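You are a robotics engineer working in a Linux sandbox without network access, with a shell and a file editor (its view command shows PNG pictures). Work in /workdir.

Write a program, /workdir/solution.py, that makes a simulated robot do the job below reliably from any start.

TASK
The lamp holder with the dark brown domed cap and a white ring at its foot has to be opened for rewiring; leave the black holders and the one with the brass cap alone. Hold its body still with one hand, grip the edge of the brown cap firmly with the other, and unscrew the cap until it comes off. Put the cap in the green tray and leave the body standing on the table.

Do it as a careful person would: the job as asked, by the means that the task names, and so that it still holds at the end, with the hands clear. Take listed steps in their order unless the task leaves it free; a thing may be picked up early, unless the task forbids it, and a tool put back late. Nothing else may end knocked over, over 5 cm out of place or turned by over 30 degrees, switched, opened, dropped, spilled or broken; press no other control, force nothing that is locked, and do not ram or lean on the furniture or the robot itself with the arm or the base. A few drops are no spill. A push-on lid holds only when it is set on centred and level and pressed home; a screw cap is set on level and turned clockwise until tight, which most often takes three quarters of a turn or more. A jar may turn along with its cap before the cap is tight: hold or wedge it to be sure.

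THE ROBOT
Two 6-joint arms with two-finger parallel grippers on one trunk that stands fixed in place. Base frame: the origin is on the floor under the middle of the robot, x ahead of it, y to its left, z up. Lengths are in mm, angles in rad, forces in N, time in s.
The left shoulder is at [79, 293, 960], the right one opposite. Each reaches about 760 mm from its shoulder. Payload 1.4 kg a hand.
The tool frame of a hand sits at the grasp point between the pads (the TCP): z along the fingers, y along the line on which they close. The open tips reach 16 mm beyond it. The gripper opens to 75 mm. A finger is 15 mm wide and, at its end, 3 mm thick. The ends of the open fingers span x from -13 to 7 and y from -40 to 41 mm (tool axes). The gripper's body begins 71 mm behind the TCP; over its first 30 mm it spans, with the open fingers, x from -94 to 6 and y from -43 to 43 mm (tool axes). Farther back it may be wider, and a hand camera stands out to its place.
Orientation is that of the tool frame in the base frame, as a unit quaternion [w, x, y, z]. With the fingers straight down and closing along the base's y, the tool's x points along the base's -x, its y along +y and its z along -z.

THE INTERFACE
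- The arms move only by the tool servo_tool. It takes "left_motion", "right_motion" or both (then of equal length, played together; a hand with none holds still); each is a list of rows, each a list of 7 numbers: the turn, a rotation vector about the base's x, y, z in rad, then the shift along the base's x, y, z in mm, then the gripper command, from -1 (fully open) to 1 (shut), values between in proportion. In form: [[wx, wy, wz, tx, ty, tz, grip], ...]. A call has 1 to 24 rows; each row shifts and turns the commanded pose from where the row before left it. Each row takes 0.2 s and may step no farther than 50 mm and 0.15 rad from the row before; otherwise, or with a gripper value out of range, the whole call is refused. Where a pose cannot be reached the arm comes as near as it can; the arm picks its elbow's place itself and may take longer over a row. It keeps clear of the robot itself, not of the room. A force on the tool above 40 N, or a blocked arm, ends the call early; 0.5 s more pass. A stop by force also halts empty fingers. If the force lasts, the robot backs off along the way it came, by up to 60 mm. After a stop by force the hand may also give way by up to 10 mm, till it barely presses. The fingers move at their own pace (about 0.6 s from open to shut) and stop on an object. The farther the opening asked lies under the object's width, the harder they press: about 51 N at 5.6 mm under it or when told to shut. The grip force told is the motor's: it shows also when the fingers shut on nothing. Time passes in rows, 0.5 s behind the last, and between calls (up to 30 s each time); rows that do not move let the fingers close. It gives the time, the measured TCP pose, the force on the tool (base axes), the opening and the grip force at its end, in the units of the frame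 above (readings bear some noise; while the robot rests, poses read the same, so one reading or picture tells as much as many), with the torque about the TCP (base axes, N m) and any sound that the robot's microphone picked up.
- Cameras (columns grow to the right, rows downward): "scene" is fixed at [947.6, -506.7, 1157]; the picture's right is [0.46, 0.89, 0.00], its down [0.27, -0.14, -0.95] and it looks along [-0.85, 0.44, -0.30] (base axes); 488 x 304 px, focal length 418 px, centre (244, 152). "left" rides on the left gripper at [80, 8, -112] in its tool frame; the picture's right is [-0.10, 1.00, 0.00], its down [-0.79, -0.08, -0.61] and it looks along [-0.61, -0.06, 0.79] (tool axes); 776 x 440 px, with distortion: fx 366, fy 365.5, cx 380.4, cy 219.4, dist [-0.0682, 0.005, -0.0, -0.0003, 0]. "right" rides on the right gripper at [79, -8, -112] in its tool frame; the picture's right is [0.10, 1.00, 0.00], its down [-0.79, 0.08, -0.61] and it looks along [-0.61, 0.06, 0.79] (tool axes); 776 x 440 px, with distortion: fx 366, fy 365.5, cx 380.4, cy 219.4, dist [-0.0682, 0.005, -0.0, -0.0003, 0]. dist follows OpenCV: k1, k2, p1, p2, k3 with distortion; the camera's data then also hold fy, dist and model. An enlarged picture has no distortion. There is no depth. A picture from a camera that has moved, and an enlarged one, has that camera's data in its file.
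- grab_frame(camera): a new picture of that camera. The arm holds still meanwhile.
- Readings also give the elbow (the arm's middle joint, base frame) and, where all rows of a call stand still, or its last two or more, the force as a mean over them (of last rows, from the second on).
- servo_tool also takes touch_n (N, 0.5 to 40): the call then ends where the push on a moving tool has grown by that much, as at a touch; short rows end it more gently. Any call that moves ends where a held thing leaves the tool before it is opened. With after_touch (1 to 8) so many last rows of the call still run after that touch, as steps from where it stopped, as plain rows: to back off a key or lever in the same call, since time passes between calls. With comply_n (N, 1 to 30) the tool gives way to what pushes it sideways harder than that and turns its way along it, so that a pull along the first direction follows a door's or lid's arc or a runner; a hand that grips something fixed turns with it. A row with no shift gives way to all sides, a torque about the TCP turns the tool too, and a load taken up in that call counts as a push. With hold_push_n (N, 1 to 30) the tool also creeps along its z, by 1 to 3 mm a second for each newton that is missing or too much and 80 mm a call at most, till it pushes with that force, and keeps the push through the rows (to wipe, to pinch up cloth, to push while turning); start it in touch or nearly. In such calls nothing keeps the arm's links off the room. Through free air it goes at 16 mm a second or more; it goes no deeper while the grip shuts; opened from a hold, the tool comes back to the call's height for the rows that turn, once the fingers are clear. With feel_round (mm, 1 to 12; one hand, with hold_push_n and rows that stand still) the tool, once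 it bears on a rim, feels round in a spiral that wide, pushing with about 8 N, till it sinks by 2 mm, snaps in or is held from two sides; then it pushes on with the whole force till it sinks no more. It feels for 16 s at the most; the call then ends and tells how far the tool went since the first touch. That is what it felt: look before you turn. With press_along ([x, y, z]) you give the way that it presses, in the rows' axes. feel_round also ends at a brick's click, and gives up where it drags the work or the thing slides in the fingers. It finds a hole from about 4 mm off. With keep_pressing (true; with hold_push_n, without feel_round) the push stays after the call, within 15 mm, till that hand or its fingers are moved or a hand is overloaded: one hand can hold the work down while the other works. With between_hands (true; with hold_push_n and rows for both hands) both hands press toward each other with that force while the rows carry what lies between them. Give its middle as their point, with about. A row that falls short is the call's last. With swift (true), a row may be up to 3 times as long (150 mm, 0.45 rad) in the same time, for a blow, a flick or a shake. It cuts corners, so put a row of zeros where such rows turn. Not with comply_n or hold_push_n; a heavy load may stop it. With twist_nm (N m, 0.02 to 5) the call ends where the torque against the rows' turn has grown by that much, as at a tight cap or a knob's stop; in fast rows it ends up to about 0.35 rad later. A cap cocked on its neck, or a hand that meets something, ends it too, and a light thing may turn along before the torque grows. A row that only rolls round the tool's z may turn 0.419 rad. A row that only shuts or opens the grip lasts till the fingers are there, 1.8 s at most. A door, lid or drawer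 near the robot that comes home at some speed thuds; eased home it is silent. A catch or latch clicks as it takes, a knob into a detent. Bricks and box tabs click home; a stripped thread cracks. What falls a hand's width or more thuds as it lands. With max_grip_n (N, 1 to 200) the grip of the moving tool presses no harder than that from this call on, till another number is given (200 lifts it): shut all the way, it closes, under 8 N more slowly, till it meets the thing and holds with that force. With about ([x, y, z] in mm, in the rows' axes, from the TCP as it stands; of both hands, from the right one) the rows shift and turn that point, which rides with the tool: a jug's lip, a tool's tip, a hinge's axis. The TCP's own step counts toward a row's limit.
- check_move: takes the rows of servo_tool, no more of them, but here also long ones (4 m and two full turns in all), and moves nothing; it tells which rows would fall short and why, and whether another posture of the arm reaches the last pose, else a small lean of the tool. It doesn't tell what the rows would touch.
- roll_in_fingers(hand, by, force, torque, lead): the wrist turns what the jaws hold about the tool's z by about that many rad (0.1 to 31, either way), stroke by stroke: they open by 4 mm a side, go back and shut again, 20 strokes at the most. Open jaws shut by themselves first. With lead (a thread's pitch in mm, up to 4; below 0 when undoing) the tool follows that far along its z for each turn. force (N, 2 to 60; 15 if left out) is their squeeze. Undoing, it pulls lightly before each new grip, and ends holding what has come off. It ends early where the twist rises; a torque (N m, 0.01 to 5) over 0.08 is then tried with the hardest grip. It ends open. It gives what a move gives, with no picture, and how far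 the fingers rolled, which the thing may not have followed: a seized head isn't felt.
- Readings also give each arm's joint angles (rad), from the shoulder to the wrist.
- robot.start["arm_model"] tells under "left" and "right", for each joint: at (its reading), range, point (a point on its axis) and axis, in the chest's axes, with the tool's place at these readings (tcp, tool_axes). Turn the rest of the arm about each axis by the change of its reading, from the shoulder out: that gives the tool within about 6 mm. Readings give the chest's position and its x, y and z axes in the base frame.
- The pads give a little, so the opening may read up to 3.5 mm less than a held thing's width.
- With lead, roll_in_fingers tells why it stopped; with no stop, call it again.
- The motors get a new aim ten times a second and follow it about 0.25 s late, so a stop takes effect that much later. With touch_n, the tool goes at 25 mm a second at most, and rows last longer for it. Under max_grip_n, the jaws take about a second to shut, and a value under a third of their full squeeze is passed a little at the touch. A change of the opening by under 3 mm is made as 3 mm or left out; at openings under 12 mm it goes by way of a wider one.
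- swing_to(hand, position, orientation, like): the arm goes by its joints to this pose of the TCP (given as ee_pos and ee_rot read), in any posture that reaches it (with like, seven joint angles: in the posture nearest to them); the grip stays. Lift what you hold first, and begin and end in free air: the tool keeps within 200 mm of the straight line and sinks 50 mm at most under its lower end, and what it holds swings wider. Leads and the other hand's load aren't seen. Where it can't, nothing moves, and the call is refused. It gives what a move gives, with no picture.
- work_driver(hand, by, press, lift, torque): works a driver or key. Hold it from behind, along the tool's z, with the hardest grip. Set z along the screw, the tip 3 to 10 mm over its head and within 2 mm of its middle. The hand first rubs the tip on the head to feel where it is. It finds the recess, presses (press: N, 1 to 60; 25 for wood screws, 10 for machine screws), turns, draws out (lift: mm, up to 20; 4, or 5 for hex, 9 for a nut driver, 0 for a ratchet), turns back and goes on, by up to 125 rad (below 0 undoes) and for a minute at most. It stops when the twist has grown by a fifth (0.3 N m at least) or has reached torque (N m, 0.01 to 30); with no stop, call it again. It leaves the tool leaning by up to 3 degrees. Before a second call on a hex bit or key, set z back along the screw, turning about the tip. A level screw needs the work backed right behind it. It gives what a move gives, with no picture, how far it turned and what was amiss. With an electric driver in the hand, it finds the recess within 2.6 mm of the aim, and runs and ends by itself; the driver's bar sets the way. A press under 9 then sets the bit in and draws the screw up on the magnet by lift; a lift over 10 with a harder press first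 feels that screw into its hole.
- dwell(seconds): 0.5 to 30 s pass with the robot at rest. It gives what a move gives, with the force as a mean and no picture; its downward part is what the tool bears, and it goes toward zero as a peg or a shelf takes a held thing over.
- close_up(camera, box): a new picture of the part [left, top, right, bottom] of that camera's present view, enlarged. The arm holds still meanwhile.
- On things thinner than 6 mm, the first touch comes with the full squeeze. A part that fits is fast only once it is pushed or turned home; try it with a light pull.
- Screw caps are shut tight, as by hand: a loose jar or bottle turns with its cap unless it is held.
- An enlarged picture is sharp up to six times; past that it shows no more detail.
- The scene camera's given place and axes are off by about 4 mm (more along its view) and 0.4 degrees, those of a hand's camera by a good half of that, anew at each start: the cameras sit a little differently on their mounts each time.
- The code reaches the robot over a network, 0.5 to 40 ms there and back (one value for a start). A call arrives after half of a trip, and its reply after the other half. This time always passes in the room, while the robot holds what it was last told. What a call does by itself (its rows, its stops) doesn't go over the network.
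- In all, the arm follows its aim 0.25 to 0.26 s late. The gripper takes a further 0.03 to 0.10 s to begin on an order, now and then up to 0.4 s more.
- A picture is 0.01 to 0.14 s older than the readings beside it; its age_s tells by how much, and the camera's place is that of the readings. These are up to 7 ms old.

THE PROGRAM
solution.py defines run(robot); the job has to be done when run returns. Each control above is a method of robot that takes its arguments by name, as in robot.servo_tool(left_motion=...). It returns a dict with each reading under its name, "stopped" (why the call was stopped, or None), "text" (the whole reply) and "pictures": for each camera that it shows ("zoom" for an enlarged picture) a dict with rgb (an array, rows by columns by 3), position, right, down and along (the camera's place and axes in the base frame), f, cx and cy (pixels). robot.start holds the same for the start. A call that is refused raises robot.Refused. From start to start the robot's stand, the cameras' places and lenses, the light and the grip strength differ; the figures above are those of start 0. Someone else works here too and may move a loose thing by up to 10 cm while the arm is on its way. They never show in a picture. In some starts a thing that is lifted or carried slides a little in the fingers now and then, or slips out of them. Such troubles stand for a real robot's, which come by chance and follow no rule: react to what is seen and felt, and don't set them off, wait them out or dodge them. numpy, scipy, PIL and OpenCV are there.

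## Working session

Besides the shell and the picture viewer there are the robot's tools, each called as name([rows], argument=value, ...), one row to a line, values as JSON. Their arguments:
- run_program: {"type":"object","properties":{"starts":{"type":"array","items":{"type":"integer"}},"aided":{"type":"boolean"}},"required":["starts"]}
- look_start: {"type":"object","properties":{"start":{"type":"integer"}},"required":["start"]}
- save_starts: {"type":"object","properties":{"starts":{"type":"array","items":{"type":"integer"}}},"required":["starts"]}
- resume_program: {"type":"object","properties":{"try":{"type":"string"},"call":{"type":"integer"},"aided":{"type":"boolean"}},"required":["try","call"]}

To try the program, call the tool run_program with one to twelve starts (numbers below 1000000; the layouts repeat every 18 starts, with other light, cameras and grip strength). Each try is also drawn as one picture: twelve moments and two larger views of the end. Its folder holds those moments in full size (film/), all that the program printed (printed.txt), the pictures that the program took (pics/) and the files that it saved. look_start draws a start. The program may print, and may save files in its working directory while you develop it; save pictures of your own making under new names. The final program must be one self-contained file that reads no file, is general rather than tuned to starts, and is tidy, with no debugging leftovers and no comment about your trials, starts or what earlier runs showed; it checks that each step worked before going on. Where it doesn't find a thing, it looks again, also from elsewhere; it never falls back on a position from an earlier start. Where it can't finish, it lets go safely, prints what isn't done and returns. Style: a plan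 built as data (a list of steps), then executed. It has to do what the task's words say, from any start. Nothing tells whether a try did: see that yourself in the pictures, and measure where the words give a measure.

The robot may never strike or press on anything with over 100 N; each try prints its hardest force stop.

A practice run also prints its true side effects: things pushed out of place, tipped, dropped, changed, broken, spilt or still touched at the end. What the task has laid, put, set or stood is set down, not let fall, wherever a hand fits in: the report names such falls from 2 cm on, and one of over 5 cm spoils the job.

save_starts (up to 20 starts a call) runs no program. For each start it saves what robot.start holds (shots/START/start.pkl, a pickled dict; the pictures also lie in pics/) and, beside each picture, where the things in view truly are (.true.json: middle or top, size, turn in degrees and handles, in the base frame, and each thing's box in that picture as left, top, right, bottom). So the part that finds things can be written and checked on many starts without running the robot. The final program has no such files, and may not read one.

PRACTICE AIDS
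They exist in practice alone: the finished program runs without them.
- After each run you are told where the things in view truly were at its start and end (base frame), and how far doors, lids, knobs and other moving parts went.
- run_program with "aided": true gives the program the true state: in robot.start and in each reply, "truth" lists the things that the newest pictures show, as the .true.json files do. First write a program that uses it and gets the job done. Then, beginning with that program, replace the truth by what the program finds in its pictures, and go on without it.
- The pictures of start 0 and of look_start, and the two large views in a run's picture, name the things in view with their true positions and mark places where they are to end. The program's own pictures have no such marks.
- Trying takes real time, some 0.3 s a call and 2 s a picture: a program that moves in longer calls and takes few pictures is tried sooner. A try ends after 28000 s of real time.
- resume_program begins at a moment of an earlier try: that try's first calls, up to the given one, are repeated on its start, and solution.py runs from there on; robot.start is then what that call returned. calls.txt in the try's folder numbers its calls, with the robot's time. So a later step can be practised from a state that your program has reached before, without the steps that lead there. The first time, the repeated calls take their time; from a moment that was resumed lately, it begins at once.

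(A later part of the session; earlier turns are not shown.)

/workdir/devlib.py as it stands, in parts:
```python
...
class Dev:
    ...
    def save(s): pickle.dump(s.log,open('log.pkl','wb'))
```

run_program(starts=[2001,13457,40022,77777,123456,250003,314159,480010,565656,700001,828282,999983], aided=false)

```text
start 2001: the program ran to its end; ended at 291 s after 282 calls; force stops 0; side effects: none; picture: runs/048_start2001/film.png
truly, at the start (base frame, mm): brown lamp holder middle [470.0, -40.0, 780.0], turned 180.0 degrees; sorting tray middle [370.0, 140.0, 774.0], turned 180.0 degrees; sorting tray middle [528.0, 110.0, 774.0], turned 179.0 degrees; brown lamp holder cap middle [470.0, -40.0, 805.0], turned 180.0 degrees; kitchen scale tare button middle [502.0, -295.0, 779.0], slid to -0.0 (shut 0.0, open 2.0); screwdriver middle [495.0, 449.0, 768.0], turned 0.0 degrees; kitchen scale middle [588.0, -240.0, 769.0], turned -90.0 degrees; lot two bulb carton flap middle [735.0, 304.0, 783.0], turned to 0.0 degrees (shut 0.0, open 170.0)
truly, at the end (base frame, mm): brown lamp holder middle [471.0, -41.0, 780.0], turned -175.0 degrees; sorting tray middle [374.0, 137.0, 774.0], turned -180.0 degrees; brown lamp holder cap middle [377.0, 126.0, 776.0], turned 33.0 degrees; kitchen scale tare button middle [502.0, -295.0, 779.0], slid to -0.0 (shut 0.0, open 2.0); sorting tray middle [528.0, 110.0, 774.0], turned 179.0 degrees; screwdriver middle [495.0, 449.0, 768.0], turned 0.0 degrees; kitchen scale middle [588.0, -240.0, 769.0], turned -90.0 degrees
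truly, parts that move: kitchen scale tare button slides from 0 (shut) to 2 (open) mm: -0 at the start, -0 to -0 on the way, -0 at the end; lot two bulb carton flap turns from 0 (shut) to 170 (open) degrees: 0 at the start, 0 to 0 on the way, 0 at the end; lot one bulb carton flap turns from 0 (shut) to 170 (open) degrees: 0 at the start, 0 to 0 on the way, 0 at the end
Done: the cap lies in the green tray and the body stands on the table.

start 13457: the program ran to its end; ended at 276 s after 282 calls; force stops 0; side effects: none; picture: runs/048_start13457/film.png
truly, at the start (base frame, mm): brown lamp holder middle [520.0, -90.0, 780.0], turned 180.0 degrees; sorting tray middle [420.0, 90.0, 774.0], turned 180.0 degrees; sorting tray middle [578.0, 60.0, 774.0], turned 179.0 degrees; brown lamp holder cap middle [520.0, -90.0, 805.0], turned 180.0 degrees; screwdriver middle [545.0, 399.0, 768.0], turned 0.0 degrees; kitchen scale tare button middle [552.0, -345.0, 779.0], slid to -0.0 (shut 0.0, open 2.0)
truly, at the end (base frame, mm): brown lamp holder middle [521.0, -91.0, 780.0], turned -179.0 degrees; brown lamp holder cap middle [422.0, 85.0, 776.0], turned 28.0 degrees; sorting tray middle [421.0, 89.0, 774.0], turned -180.0 degrees; kitchen scale tare button middle [552.0, -345.0, 779.0], slid to -0.0 (shut 0.0, open 2.0); screwdriver middle [545.0, 399.0, 768.0], turned 0.0 degrees; sorting tray middle [578.0, 60.0, 774.0], turned 179.0 degrees; kitchen scale middle [638.0, -290.0, 769.0], turned -90.0 degrees
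truly, parts that move: kitchen scale tare button slides from 0 (shut) to 2 (open) mm: -0 at the start, -0 to -0 on the way, -0 at the end; lot two bulb carton flap turns from 0 (shut) to 170 (open) degrees: 0 at the start, 0 to 0 on the way, 0 at the end
Done: the cap lies in the green tray and the body stands on the table.

start 40022: the program ran to its end; ended at 278 s after 280 calls; force stops 0; side effects: none; picture: runs/048_start40022/film.png
truly, at the start (base frame, mm): brown lamp holder middle [520.0, -90.0, 780.0], turned 180.0 degrees; sorting tray middle [420.0, 90.0, 774.0], turned 180.0 degrees; brown lamp holder cap middle [520.0, -90.0, 805.0], turned 180.0 degrees; kitchen scale tare button middle [552.0, -345.0, 779.0], slid to -0.0 (shut 0.0, open 2.0); sorting tray middle [578.0, 60.0, 774.0], turned 179.0 degrees; kitchen scale middle [638.0, -290.0, 769.0], turned -90.0 degrees; screwdriver middle [545.0, 399.0, 768.0], turned 0.0 degrees
truly, at the end (base frame, mm): brown lamp holder middle [519.0, -90.0, 780.0], turned -178.0 degrees; sorting tray middle [423.0, 88.0, 774.0], turned -180.0 degrees; brown lamp holder cap middle [435.0, 73.0, 776.0], turned 23.0 degrees; kitchen scale tare button middle [552.0, -345.0, 779.0], slid to -0.0 (shut 0.0, open 2.0); screwdriver middle [545.0, 399.0, 768.0], turned 0.0 degrees; sorting tray middle [578.0, 60.0, 774.0], turned 179.0 degrees; kitchen scale middle [638.0, -290.0, 769.0], turned -90.0 degrees
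truly, parts that move: kitchen scale tare button slides from 0 (shut) to 2 (open) mm: -0 at the start, -0 to -0 on the way, -0 at the end; lot two bulb carton flap turns from 0 (shut) to 170 (open) degrees: 0 at the start, 0 to 0 on the way, 0 at the end
Done: the cap lies in the green tray and the body stands on the table.

start 77777: the program ran to its end; ended at 291 s after 296 calls; force stops 0; side effects: none; picture: runs/048_start77777/film.png
truly, at the start (base frame, mm): brown lamp holder middle [520.0, -90.0, 780.0], turned 180.0 degrees; sorting tray middle [420.0, 90.0, 774.0], turned 180.0 degrees; brown lamp holder cap middle [520.0, -90.0, 805.0], turned 180.0 degrees; sorting tray middle [578.0, 60.0, 774.0], turned 179.0 degrees; kitchen scale tare button middle [552.0, -345.0, 779.0], slid to -0.0 (shut 0.0, open 2.0); kitchen scale middle [638.0, -290.0, 769.0], turned -90.0 degrees; screwdriver middle [545.0, 399.0, 768.0], turned 0.0 degrees
truly, at the end (base frame, mm): brown lamp holder middle [524.0, -88.0, 780.0], turned -177.0 degrees; brown lamp holder cap middle [435.0, 88.0, 776.0], turned 46.0 degrees; sorting tray middle [428.0, 90.0, 774.0], turned 180.0 degrees; kitchen scale tare button middle [552.0, -345.0, 779.0], slid to -0.0 (shut 0.0, open 2.0); screwdriver middle [545.0, 399.0, 768.0], turned 0.0 degrees; sorting tray middle [578.0, 60.0, 774.0], turned 179.0 degrees; kitchen scale middle [638.0, -290.0, 769.0], turned -90.0 degrees
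truly, parts that move: kitchen scale tare button slides from 0 (shut) to 2 (open) mm: -0 at the start, -0 to -0 on the way, -0 at the end; lot two bulb carton flap turns from 0 (shut) to 170 (open) degrees: 0 at the start, 0 to 0 on the way, 0 at the end
Done: the cap lies in the green tray and the body stands on the table.

start 123456: the program ran to its end; ended at 352 s after 357 calls; force stops 0; side effects: none; picture: runs/048_start123456/film.png
truly, at the start (base frame, mm): brown lamp holder middle [420.0, -90.0, 780.0], turned 180.0 degrees; brown lamp holder cap middle [420.0, -90.0, 805.0], turned 180.0 degrees; sorting tray middle [320.0, 90.0, 774.0], turned 180.0 degrees; sorting tray middle [478.0, 60.0, 774.0], turned 179.0 degrees; kitchen scale tare button middle [452.0, -345.0, 779.0], slid to -0.0 (shut 0.0, open 2.0); kitchen scale middle [538.0, -290.0, 769.0], turned -90.0 degrees; screwdriver middle [445.0, 399.0, 768.0], turned 0.0 degrees; dusting brush middle [670.0, -150.0, 768.0], turned -6.0 degrees
truly, at the end (base frame, mm): brown lamp holder middle [425.0, -88.0, 780.0], turned -178.0 degrees; brown lamp holder cap middle [327.0, 83.0, 776.0], turned 18.0 degrees; sorting tray middle [322.0, 88.0, 774.0], turned 180.0 degrees; kitchen scale tare button middle [452.0, -345.0, 779.0], slid to -0.0 (shut 0.0, open 2.0); kitchen scale middle [538.0, -290.0, 769.0], turned -90.0 degrees; sorting tray middle [478.0, 60.0, 774.0], turned 179.0 degrees
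truly, parts that move: kitchen scale tare button slides from 0 (shut) to 2 (open) mm: -0 at the start, -0 to -0 on the way, -0 at the end; lot two bulb carton flap turns from 0 (shut) to 170 (open) degrees: 0 at the start, 0 to 0 on the way, 0 at the end; lot one bulb carton flap turns from 0 (shut) to 170 (open) degrees: 0 at the start, 0 to 0 on the way, 0 at the end
Could not unscrew the cap: the left hand was stopped: stopped in row 4 (left hand): the held thing left the tool; the commanded pose is now the measured one.
Done: the cap lies in the green tray and the body stands on the table.

start 250003: the program ran to its end; ended at 289 s after 298 calls; force stops 0; side effects: none; picture: runs/048_start250003/film.png
truly, at the start (base frame, mm): brown lamp holder middle [420.0, -90.0, 780.0], turned 180.0 degrees; sorting tray middle [320.0, 90.0, 774.0], turned 180.0 degrees; kitchen scale tare button middle [452.0, -345.0, 779.0], slid to -0.0 (shut 0.0, open 2.0); brown lamp holder cap middle [420.0, -90.0, 805.0], turned 180.0 degrees; sorting tray middle [478.0, 60.0, 774.0], turned 179.0 degrees; kitchen scale middle [538.0, -290.0, 769.0], turned -90.0 degrees
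truly, at the end (base frame, mm): brown lamp holder middle [423.0, -87.0, 780.0], turned 178.0 degrees; sorting tray middle [322.0, 88.0, 774.0], turned 180.0 degrees; brown lamp holder cap middle [336.0, 81.0, 776.0], turned 33.0 degrees; kitchen scale tare button middle [452.0, -345.0, 779.0], slid to -0.0 (shut 0.0, open 2.0); screwdriver middle [445.0, 399.0, 768.0], turned 0.0 degrees; kitchen scale middle [538.0, -290.0, 769.0], turned -90.0 degrees; sorting tray middle [478.0, 60.0, 774.0], turned 179.0 degrees
truly, parts that move: kitchen scale tare button slides from 0 (shut) to 2 (open) mm: -0 at the start, -0 to -0 on the way, -0 at the end; lot two bulb carton flap turns from 0 (shut) to 170 (open) degrees: 0 at the start, 0 to 0 on the way, 0 at the end; lot one bulb carton flap turns from 0 (shut) to 170 (open) degrees: 0 at the start, 0 to 0 on the way, 0 at the end
Done: the cap lies in the green tray and the body stands on the table.

start 314159: the program ran to its end; ended at 281 s after 278 calls; force stops 0; side effects: none; picture: runs/048_start314159/film.png
truly, at the start (base frame, mm): brown lamp holder middle [520.0, -90.0, 780.0], turned 180.0 degrees; sorting tray middle [420.0, 90.0, 774.0], turned 180.0 degrees; sorting tray middle [578.0, 60.0, 774.0], turned 179.0 degrees; kitchen scale tare button middle [552.0, -345.0, 779.0], slid to -0.0 (shut 0.0, open 2.0); brown lamp holder cap middle [520.0, -90.0, 805.0], turned 180.0 degrees; screwdriver middle [545.0, 399.0, 768.0], turned 0.0 degrees; kitchen scale middle [638.0, -290.0, 769.0], turned -90.0 degrees
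truly, at the end (base frame, mm): brown lamp holder middle [519.0, -89.0, 780.0], turned 178.0 degrees; sorting tray middle [422.0, 89.0, 774.0], turned -180.0 degrees; brown lamp holder cap middle [426.0, 84.0, 776.0], turned 14.0 degrees; kitchen scale tare button middle [552.0, -345.0, 779.0], slid to -0.0 (shut 0.0, open 2.0); screwdriver middle [545.0, 399.0, 768.0], turned 0.0 degrees; sorting tray middle [578.0, 60.0, 774.0], turned 179.0 degrees; kitchen scale middle [638.0, -290.0, 769.0], turned -90.0 degrees
truly, parts that move: kitchen scale tare button slides from 0 (shut) to 2 (open) mm: -0 at the start, -0 to -0 on the way, -0 at the end; lot two bulb carton flap turns from 0 (shut) to 170 (open) degrees: 0 at the start, 0 to 0 on the way, 0 at the end; lot one bulb carton flap turns from 0 (shut) to 170 (open) degrees: 0 at the start, 0 to 0 on the way, 0 at the end
Done: the cap lies in the green tray and the body stands on the table.

start 480010: the program ran to its end; ended at 289 s after 300 calls; force stops 0; side effects: none; picture: runs/048_start480010/film.png
truly, at the start (base frame, mm): brown lamp holder middle [420.0, -90.0, 780.0], turned 180.0 degrees; sorting tray middle [320.0, 90.0, 774.0], turned 180.0 degrees; brown lamp holder cap middle [420.0, -90.0, 805.0], turned 180.0 degrees; sorting tray middle [478.0, 60.0, 774.0], turned 179.0 degrees; screwdriver middle [445.0, 399.0, 768.0], turned 0.0 degrees; kitchen scale tare button middle [452.0, -345.0, 779.0], slid to -0.0 (shut 0.0, open 2.0); kitchen scale middle [538.0, -290.0, 769.0], turned -90.0 degrees; lot two bulb carton flap middle [685.0, 254.0, 783.0], turned to 0.0 degrees (shut 0.0, open 170.0); bulb carton middle [686.0, 295.0, 785.0], turned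 178.0 degrees; dashboard bulb middle [656.0, 364.0, 778.0], turned -144.0 degrees; pear bulb middle [675.0, 375.0, 775.0], turned 84.0 degrees; festoon bulb middle [667.0, 410.0, 785.0], turned -159.0 degrees; festoon bulb middle [680.0, 394.0, 776.0], turned 172.0 degrees; festoon bulb middle [679.0, 389.0, 767.0], turned 177.0 degrees; sooty fuse middle [479.0, 555.0, 767.0], turned 180.0 degrees; bulb carton middle [736.0, 296.0, 785.0], turned 179.0 degrees
truly, at the end (base frame, mm): brown lamp holder middle [421.0, -90.0, 780.0], turned 179.0 degrees; sorting tray middle [324.0, 87.0, 774.0], turned 180.0 degrees; brown lamp holder cap middle [338.0, 83.0, 776.0], turned 29.0 degrees; kitchen scale tare button middle [452.0, -345.0, 779.0], slid to -0.0 (shut 0.0, open 2.0); kitchen scale middle [538.0, -290.0, 769.0], turned -90.0 degrees; sorting tray middle [478.0, 60.0, 774.0], turned 179.0 degrees
truly, parts that move: kitchen scale tare button slides from 0 (shut) to 2 (open) mm: -0 at the start, -0 to -0 on the way, -0 at the end; lot two bulb carton flap turns from 0 (shut) to 170 (open) degrees: 0 at the start, 0 to 0 on the way, 0 at the end; lot one bulb carton flap turns from 0 (shut) to 170 (open) degrees: 0 at the start, 0 to 0 on the way, 0 at the end
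Done: the cap lies in the green tray and the body stands on the table.

start 565656: the program ran to its end; ended at 284 s after 286 calls; force stops 0; side effects: none; picture: runs/048_start565656/film.png
truly, at the start (base frame, mm): brown lamp holder middle [470.0, -40.0, 780.0], turned 180.0 degrees; brown lamp holder cap middle [470.0, -40.0, 805.0], turned 180.0 degrees; sorting tray middle [370.0, 140.0, 774.0], turned 180.0 degrees; sorting tray middle [528.0, 110.0, 774.0], turned 179.0 degrees; kitchen scale tare button middle [502.0, -295.0, 779.0], slid to -0.0 (shut 0.0, open 2.0); kitchen scale middle [588.0, -240.0, 769.0], turned -90.0 degrees; screwdriver middle [495.0, 449.0, 768.0], turned 0.0 degrees
truly, at the end (base frame, mm): brown lamp holder middle [472.0, -40.0, 780.0], turned 179.0 degrees; sorting tray middle [373.0, 138.0, 774.0], turned -180.0 degrees; brown lamp holder cap middle [386.0, 135.0, 776.0], turned 12.0 degrees; kitchen scale tare button middle [502.0, -295.0, 779.0], slid to -0.0 (shut 0.0, open 2.0); sorting tray middle [528.0, 110.0, 774.0], turned 179.0 degrees; screwdriver middle [495.0, 449.0, 768.0], turned 0.0 degrees; kitchen scale middle [588.0, -240.0, 769.0], turned -90.0 degrees
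truly, parts that move: kitchen scale tare button slides from 0 (shut) to 2 (open) mm: -0 at the start, -0 to -0 on the way, -0 at the end; lot two bulb carton flap turns from 0 (shut) to 170 (open) degrees: 0 at the start, 0 to 0 on the way, 0 at the end; lot one bulb carton flap turns from 0 (shut) to 170 (open) degrees: 0 at the start, 0 to 0 on the way, 0 at the end
Done: the cap lies in the green tray and the body stands on the table.

start 700001: the program ran to its end; ended at 295 s after 290 calls; force stops 0; side effects: none; picture: runs/048_start700001/film.png
truly, at the start (base frame, mm): brown lamp holder middle [520.0, -90.0, 780.0], turned 180.0 degrees; sorting tray middle [420.0, 90.0, 774.0], turned 180.0 degrees; brown lamp holder cap middle [520.0, -90.0, 805.0], turned 180.0 degrees; sorting tray middle [578.0, 60.0, 774.0], turned 179.0 degrees; kitchen scale tare button middle [552.0, -345.0, 779.0], slid to -0.0 (shut 0.0, open 2.0); kitchen scale middle [638.0, -290.0, 769.0], turned -90.0 degrees; screwdriver middle [545.0, 399.0, 768.0], turned 0.0 degrees
truly, at the end (base frame, mm): brown lamp holder middle [524.0, -90.0, 780.0], turned 180.0 degrees; sorting tray middle [423.0, 88.0, 774.0], turned 180.0 degrees; brown lamp holder cap middle [437.0, 84.0, 776.0], turned 43.0 degrees; kitchen scale tare button middle [552.0, -345.0, 779.0], slid to -0.0 (shut 0.0, open 2.0); screwdriver middle [545.0, 399.0, 768.0], turned 0.0 degrees; sorting tray middle [578.0, 60.0, 774.0], turned 179.0 degrees; kitchen scale middle [638.0, -290.0, 769.0], turned -90.0 degrees
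truly, parts that move: kitchen scale tare button slides from 0 (shut) to 2 (open) mm: -0 at the start, -0 to -0 on the way, -0 at the end; lot two bulb carton flap turns from 0 (shut) to 170 (open) degrees: 0 at the start, 0 to 0 on the way, 0 at the end
Done: the cap lies in the green tray and the body stands on the table.

start 828282: the program ran to its end; ended at 275 s after 282 calls; force stops 0; side effects: none; picture: runs/048_start828282/film.png
truly, at the start (base frame, mm): brown lamp holder middle [420.0, -90.0, 780.0], turned 180.0 degrees; brown lamp holder cap middle [420.0, -90.0, 805.0], turned 180.0 degrees; sorting tray middle [320.0, 90.0, 774.0], turned 180.0 degrees; sorting tray middle [478.0, 60.0, 774.0], turned 179.0 degrees; kitchen scale tare button middle [452.0, -345.0, 779.0], slid to -0.0 (shut 0.0, open 2.0); kitchen scale middle [538.0, -290.0, 769.0], turned -90.0 degrees; screwdriver middle [445.0, 399.0, 768.0], turned 0.0 degrees; dusting brush middle [670.0, -150.0, 768.0], turned -6.0 degrees
truly, at the end (base frame, mm): brown lamp holder middle [422.0, -90.0, 780.0], turned 179.0 degrees; sorting tray middle [324.0, 87.0, 774.0], turned -180.0 degrees; brown lamp holder cap middle [335.0, 78.0, 776.0], turned 9.0 degrees; kitchen scale middle [538.0, -290.0, 769.0], turned -90.0 degrees; sorting tray middle [478.0, 60.0, 774.0], turned 179.0 degrees
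truly, parts that move: kitchen scale tare button slides from 0 (shut) to 2 (open) mm: -0 at the start, -0 to -0 on the way, -0 at the end; lot two bulb carton flap turns from 0 (shut) to 170 (open) degrees: 0 at the start, 0 to 0 on the way, 0 at the end; lot one bulb carton flap turns from 0 (shut) to 170 (open) degrees: 0 at the start, 0 to 0 on the way, 0 at the end
Done: the cap lies in the green tray and the body stands on the table.

start 999983: the program ran to its end; ended at 283 s after 281 calls; force stops 0; side effects: none; picture: runs/048_start999983/film.png
truly, at the start (base frame, mm): brown lamp holder middle [520.0, -90.0, 780.0], turned 180.0 degrees; sorting tray middle [420.0, 90.0, 774.0], turned 180.0 degrees; brown lamp holder cap middle [520.0, -90.0, 805.0], turned 180.0 degrees; sorting tray middle [578.0, 60.0, 774.0], turned 179.0 degrees; kitchen scale tare button middle [552.0, -345.0, 779.0], slid to -0.0 (shut 0.0, open 2.0); kitchen scale middle [638.0, -290.0, 769.0], turned -90.0 degrees
truly, at the end (base frame, mm): brown lamp holder middle [523.0, -89.0, 780.0], turned -180.0 degrees; brown lamp holder cap middle [424.0, 87.0, 776.0], turned 26.0 degrees; sorting tray middle [421.0, 89.0, 774.0], turned -180.0 degrees; screwdriver middle [545.0, 399.0, 768.0], turned 0.0 degrees; sorting tray middle [578.0, 60.0, 774.0], turned 179.0 degrees; kitchen scale middle [638.0, -290.0, 769.0], turned -90.0 degrees
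truly, parts that move: kitchen scale tare button slides from 0 (shut) to 2 (open) mm: -0 at the start, -0 to -0 on the way, -0 at the end; lot two bulb carton flap turns from 0 (shut) to 170 (open) degrees: 0 at the start, 0 to 0 on the way, 0 at the end
Done: the cap lies in the green tray and the body stands on the table.
```

View /workdir/runs/048_start123456/film.png

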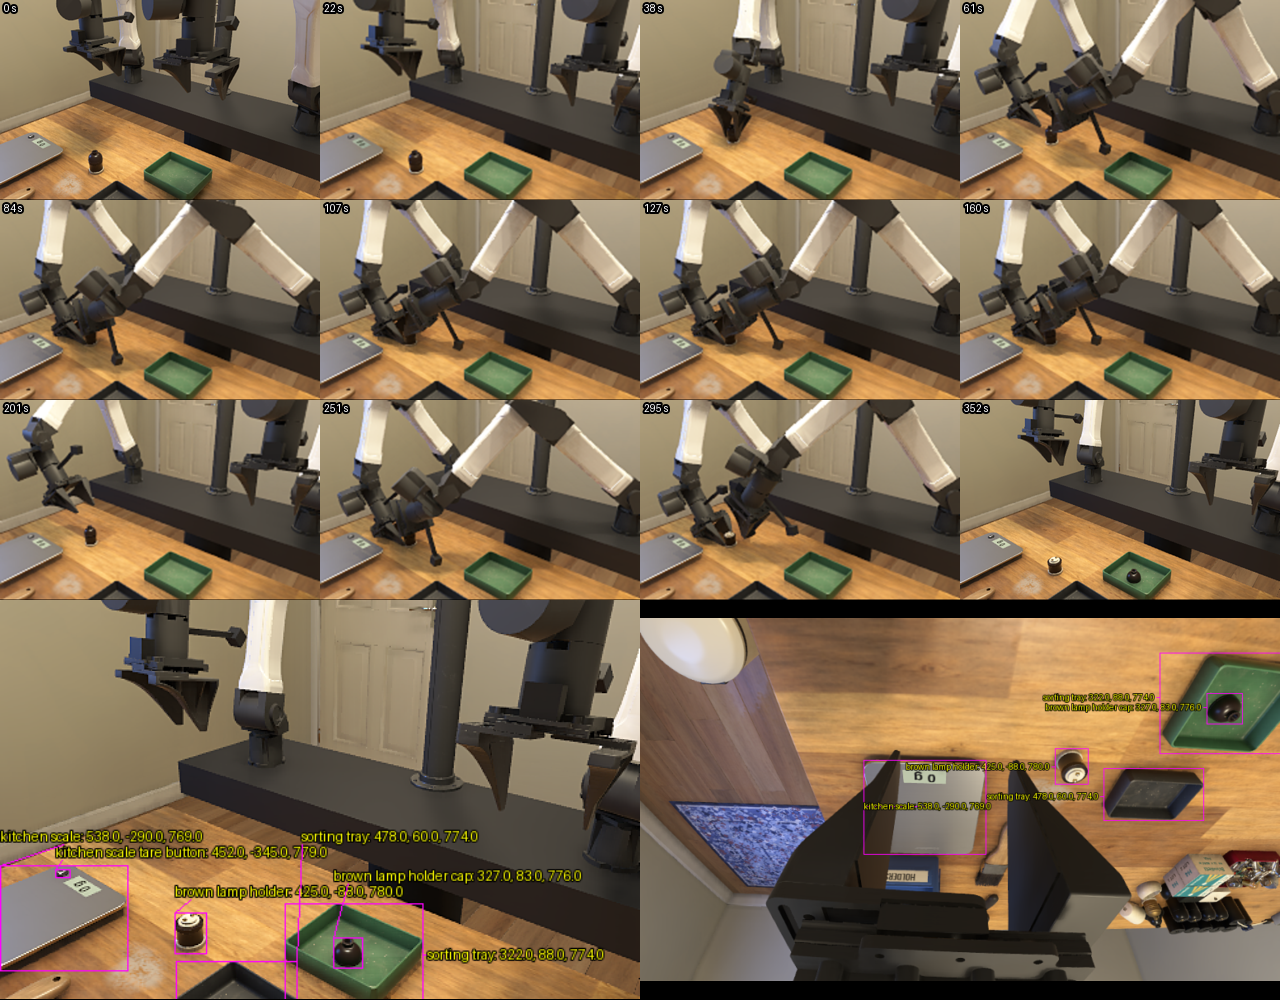

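```bash
cd /workdir && python - <<'E'
import glob
from PIL import Image, ImageDraw
fs=sorted(glob.glob('runs/04[78]_start*/film.png'))
W,H=320,200
m=Image.new('RGB',(W*6,H*4))
for i,f in enumerate(fs):
    im=Image.open(f).convert('RGB').crop((960,400,1280,600))
    ImageDraw.Draw(im).text((50,2),f.split('/')[1],fill=(255,255,0))
    m.paste(im,(W*(i%6),H*(i//6)))
m.save('pics/ends_final.png'); print(len(fs))
E
md5sum solution.py runs/04[78]_start*/solution.py | cut -c1-32 | sort | uniq -c; grep -c DEBUG solution.py
```

```text
24
     25 3ee910730d0179bea73684a7f664873c
0
```

View /workdir/pics/ends_final.png

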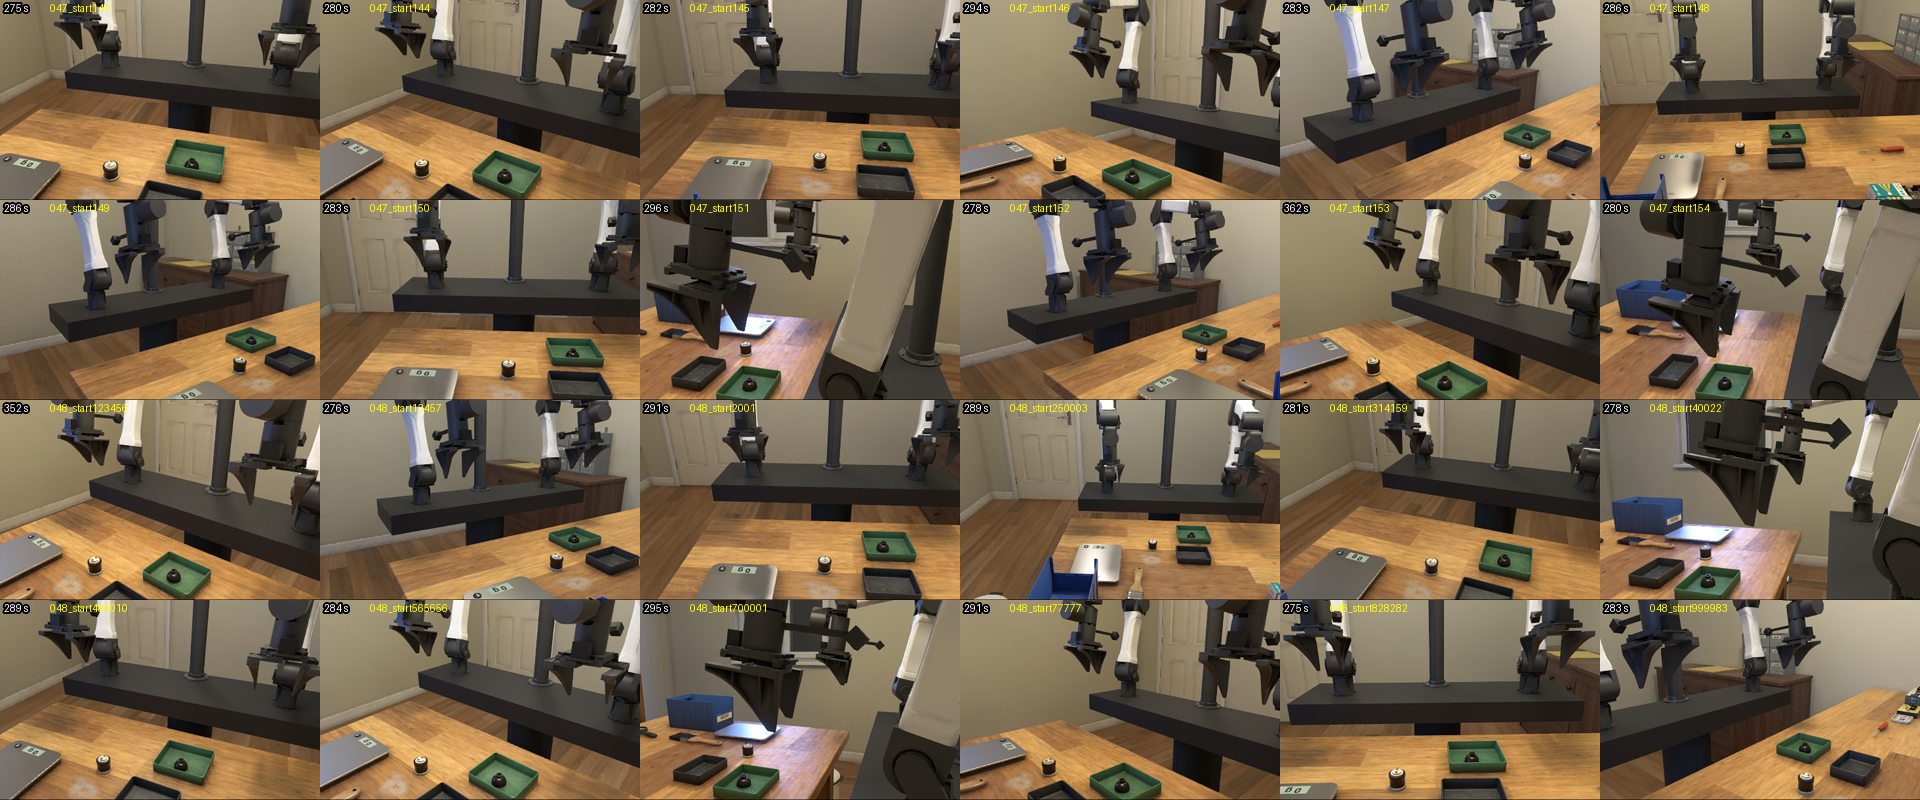

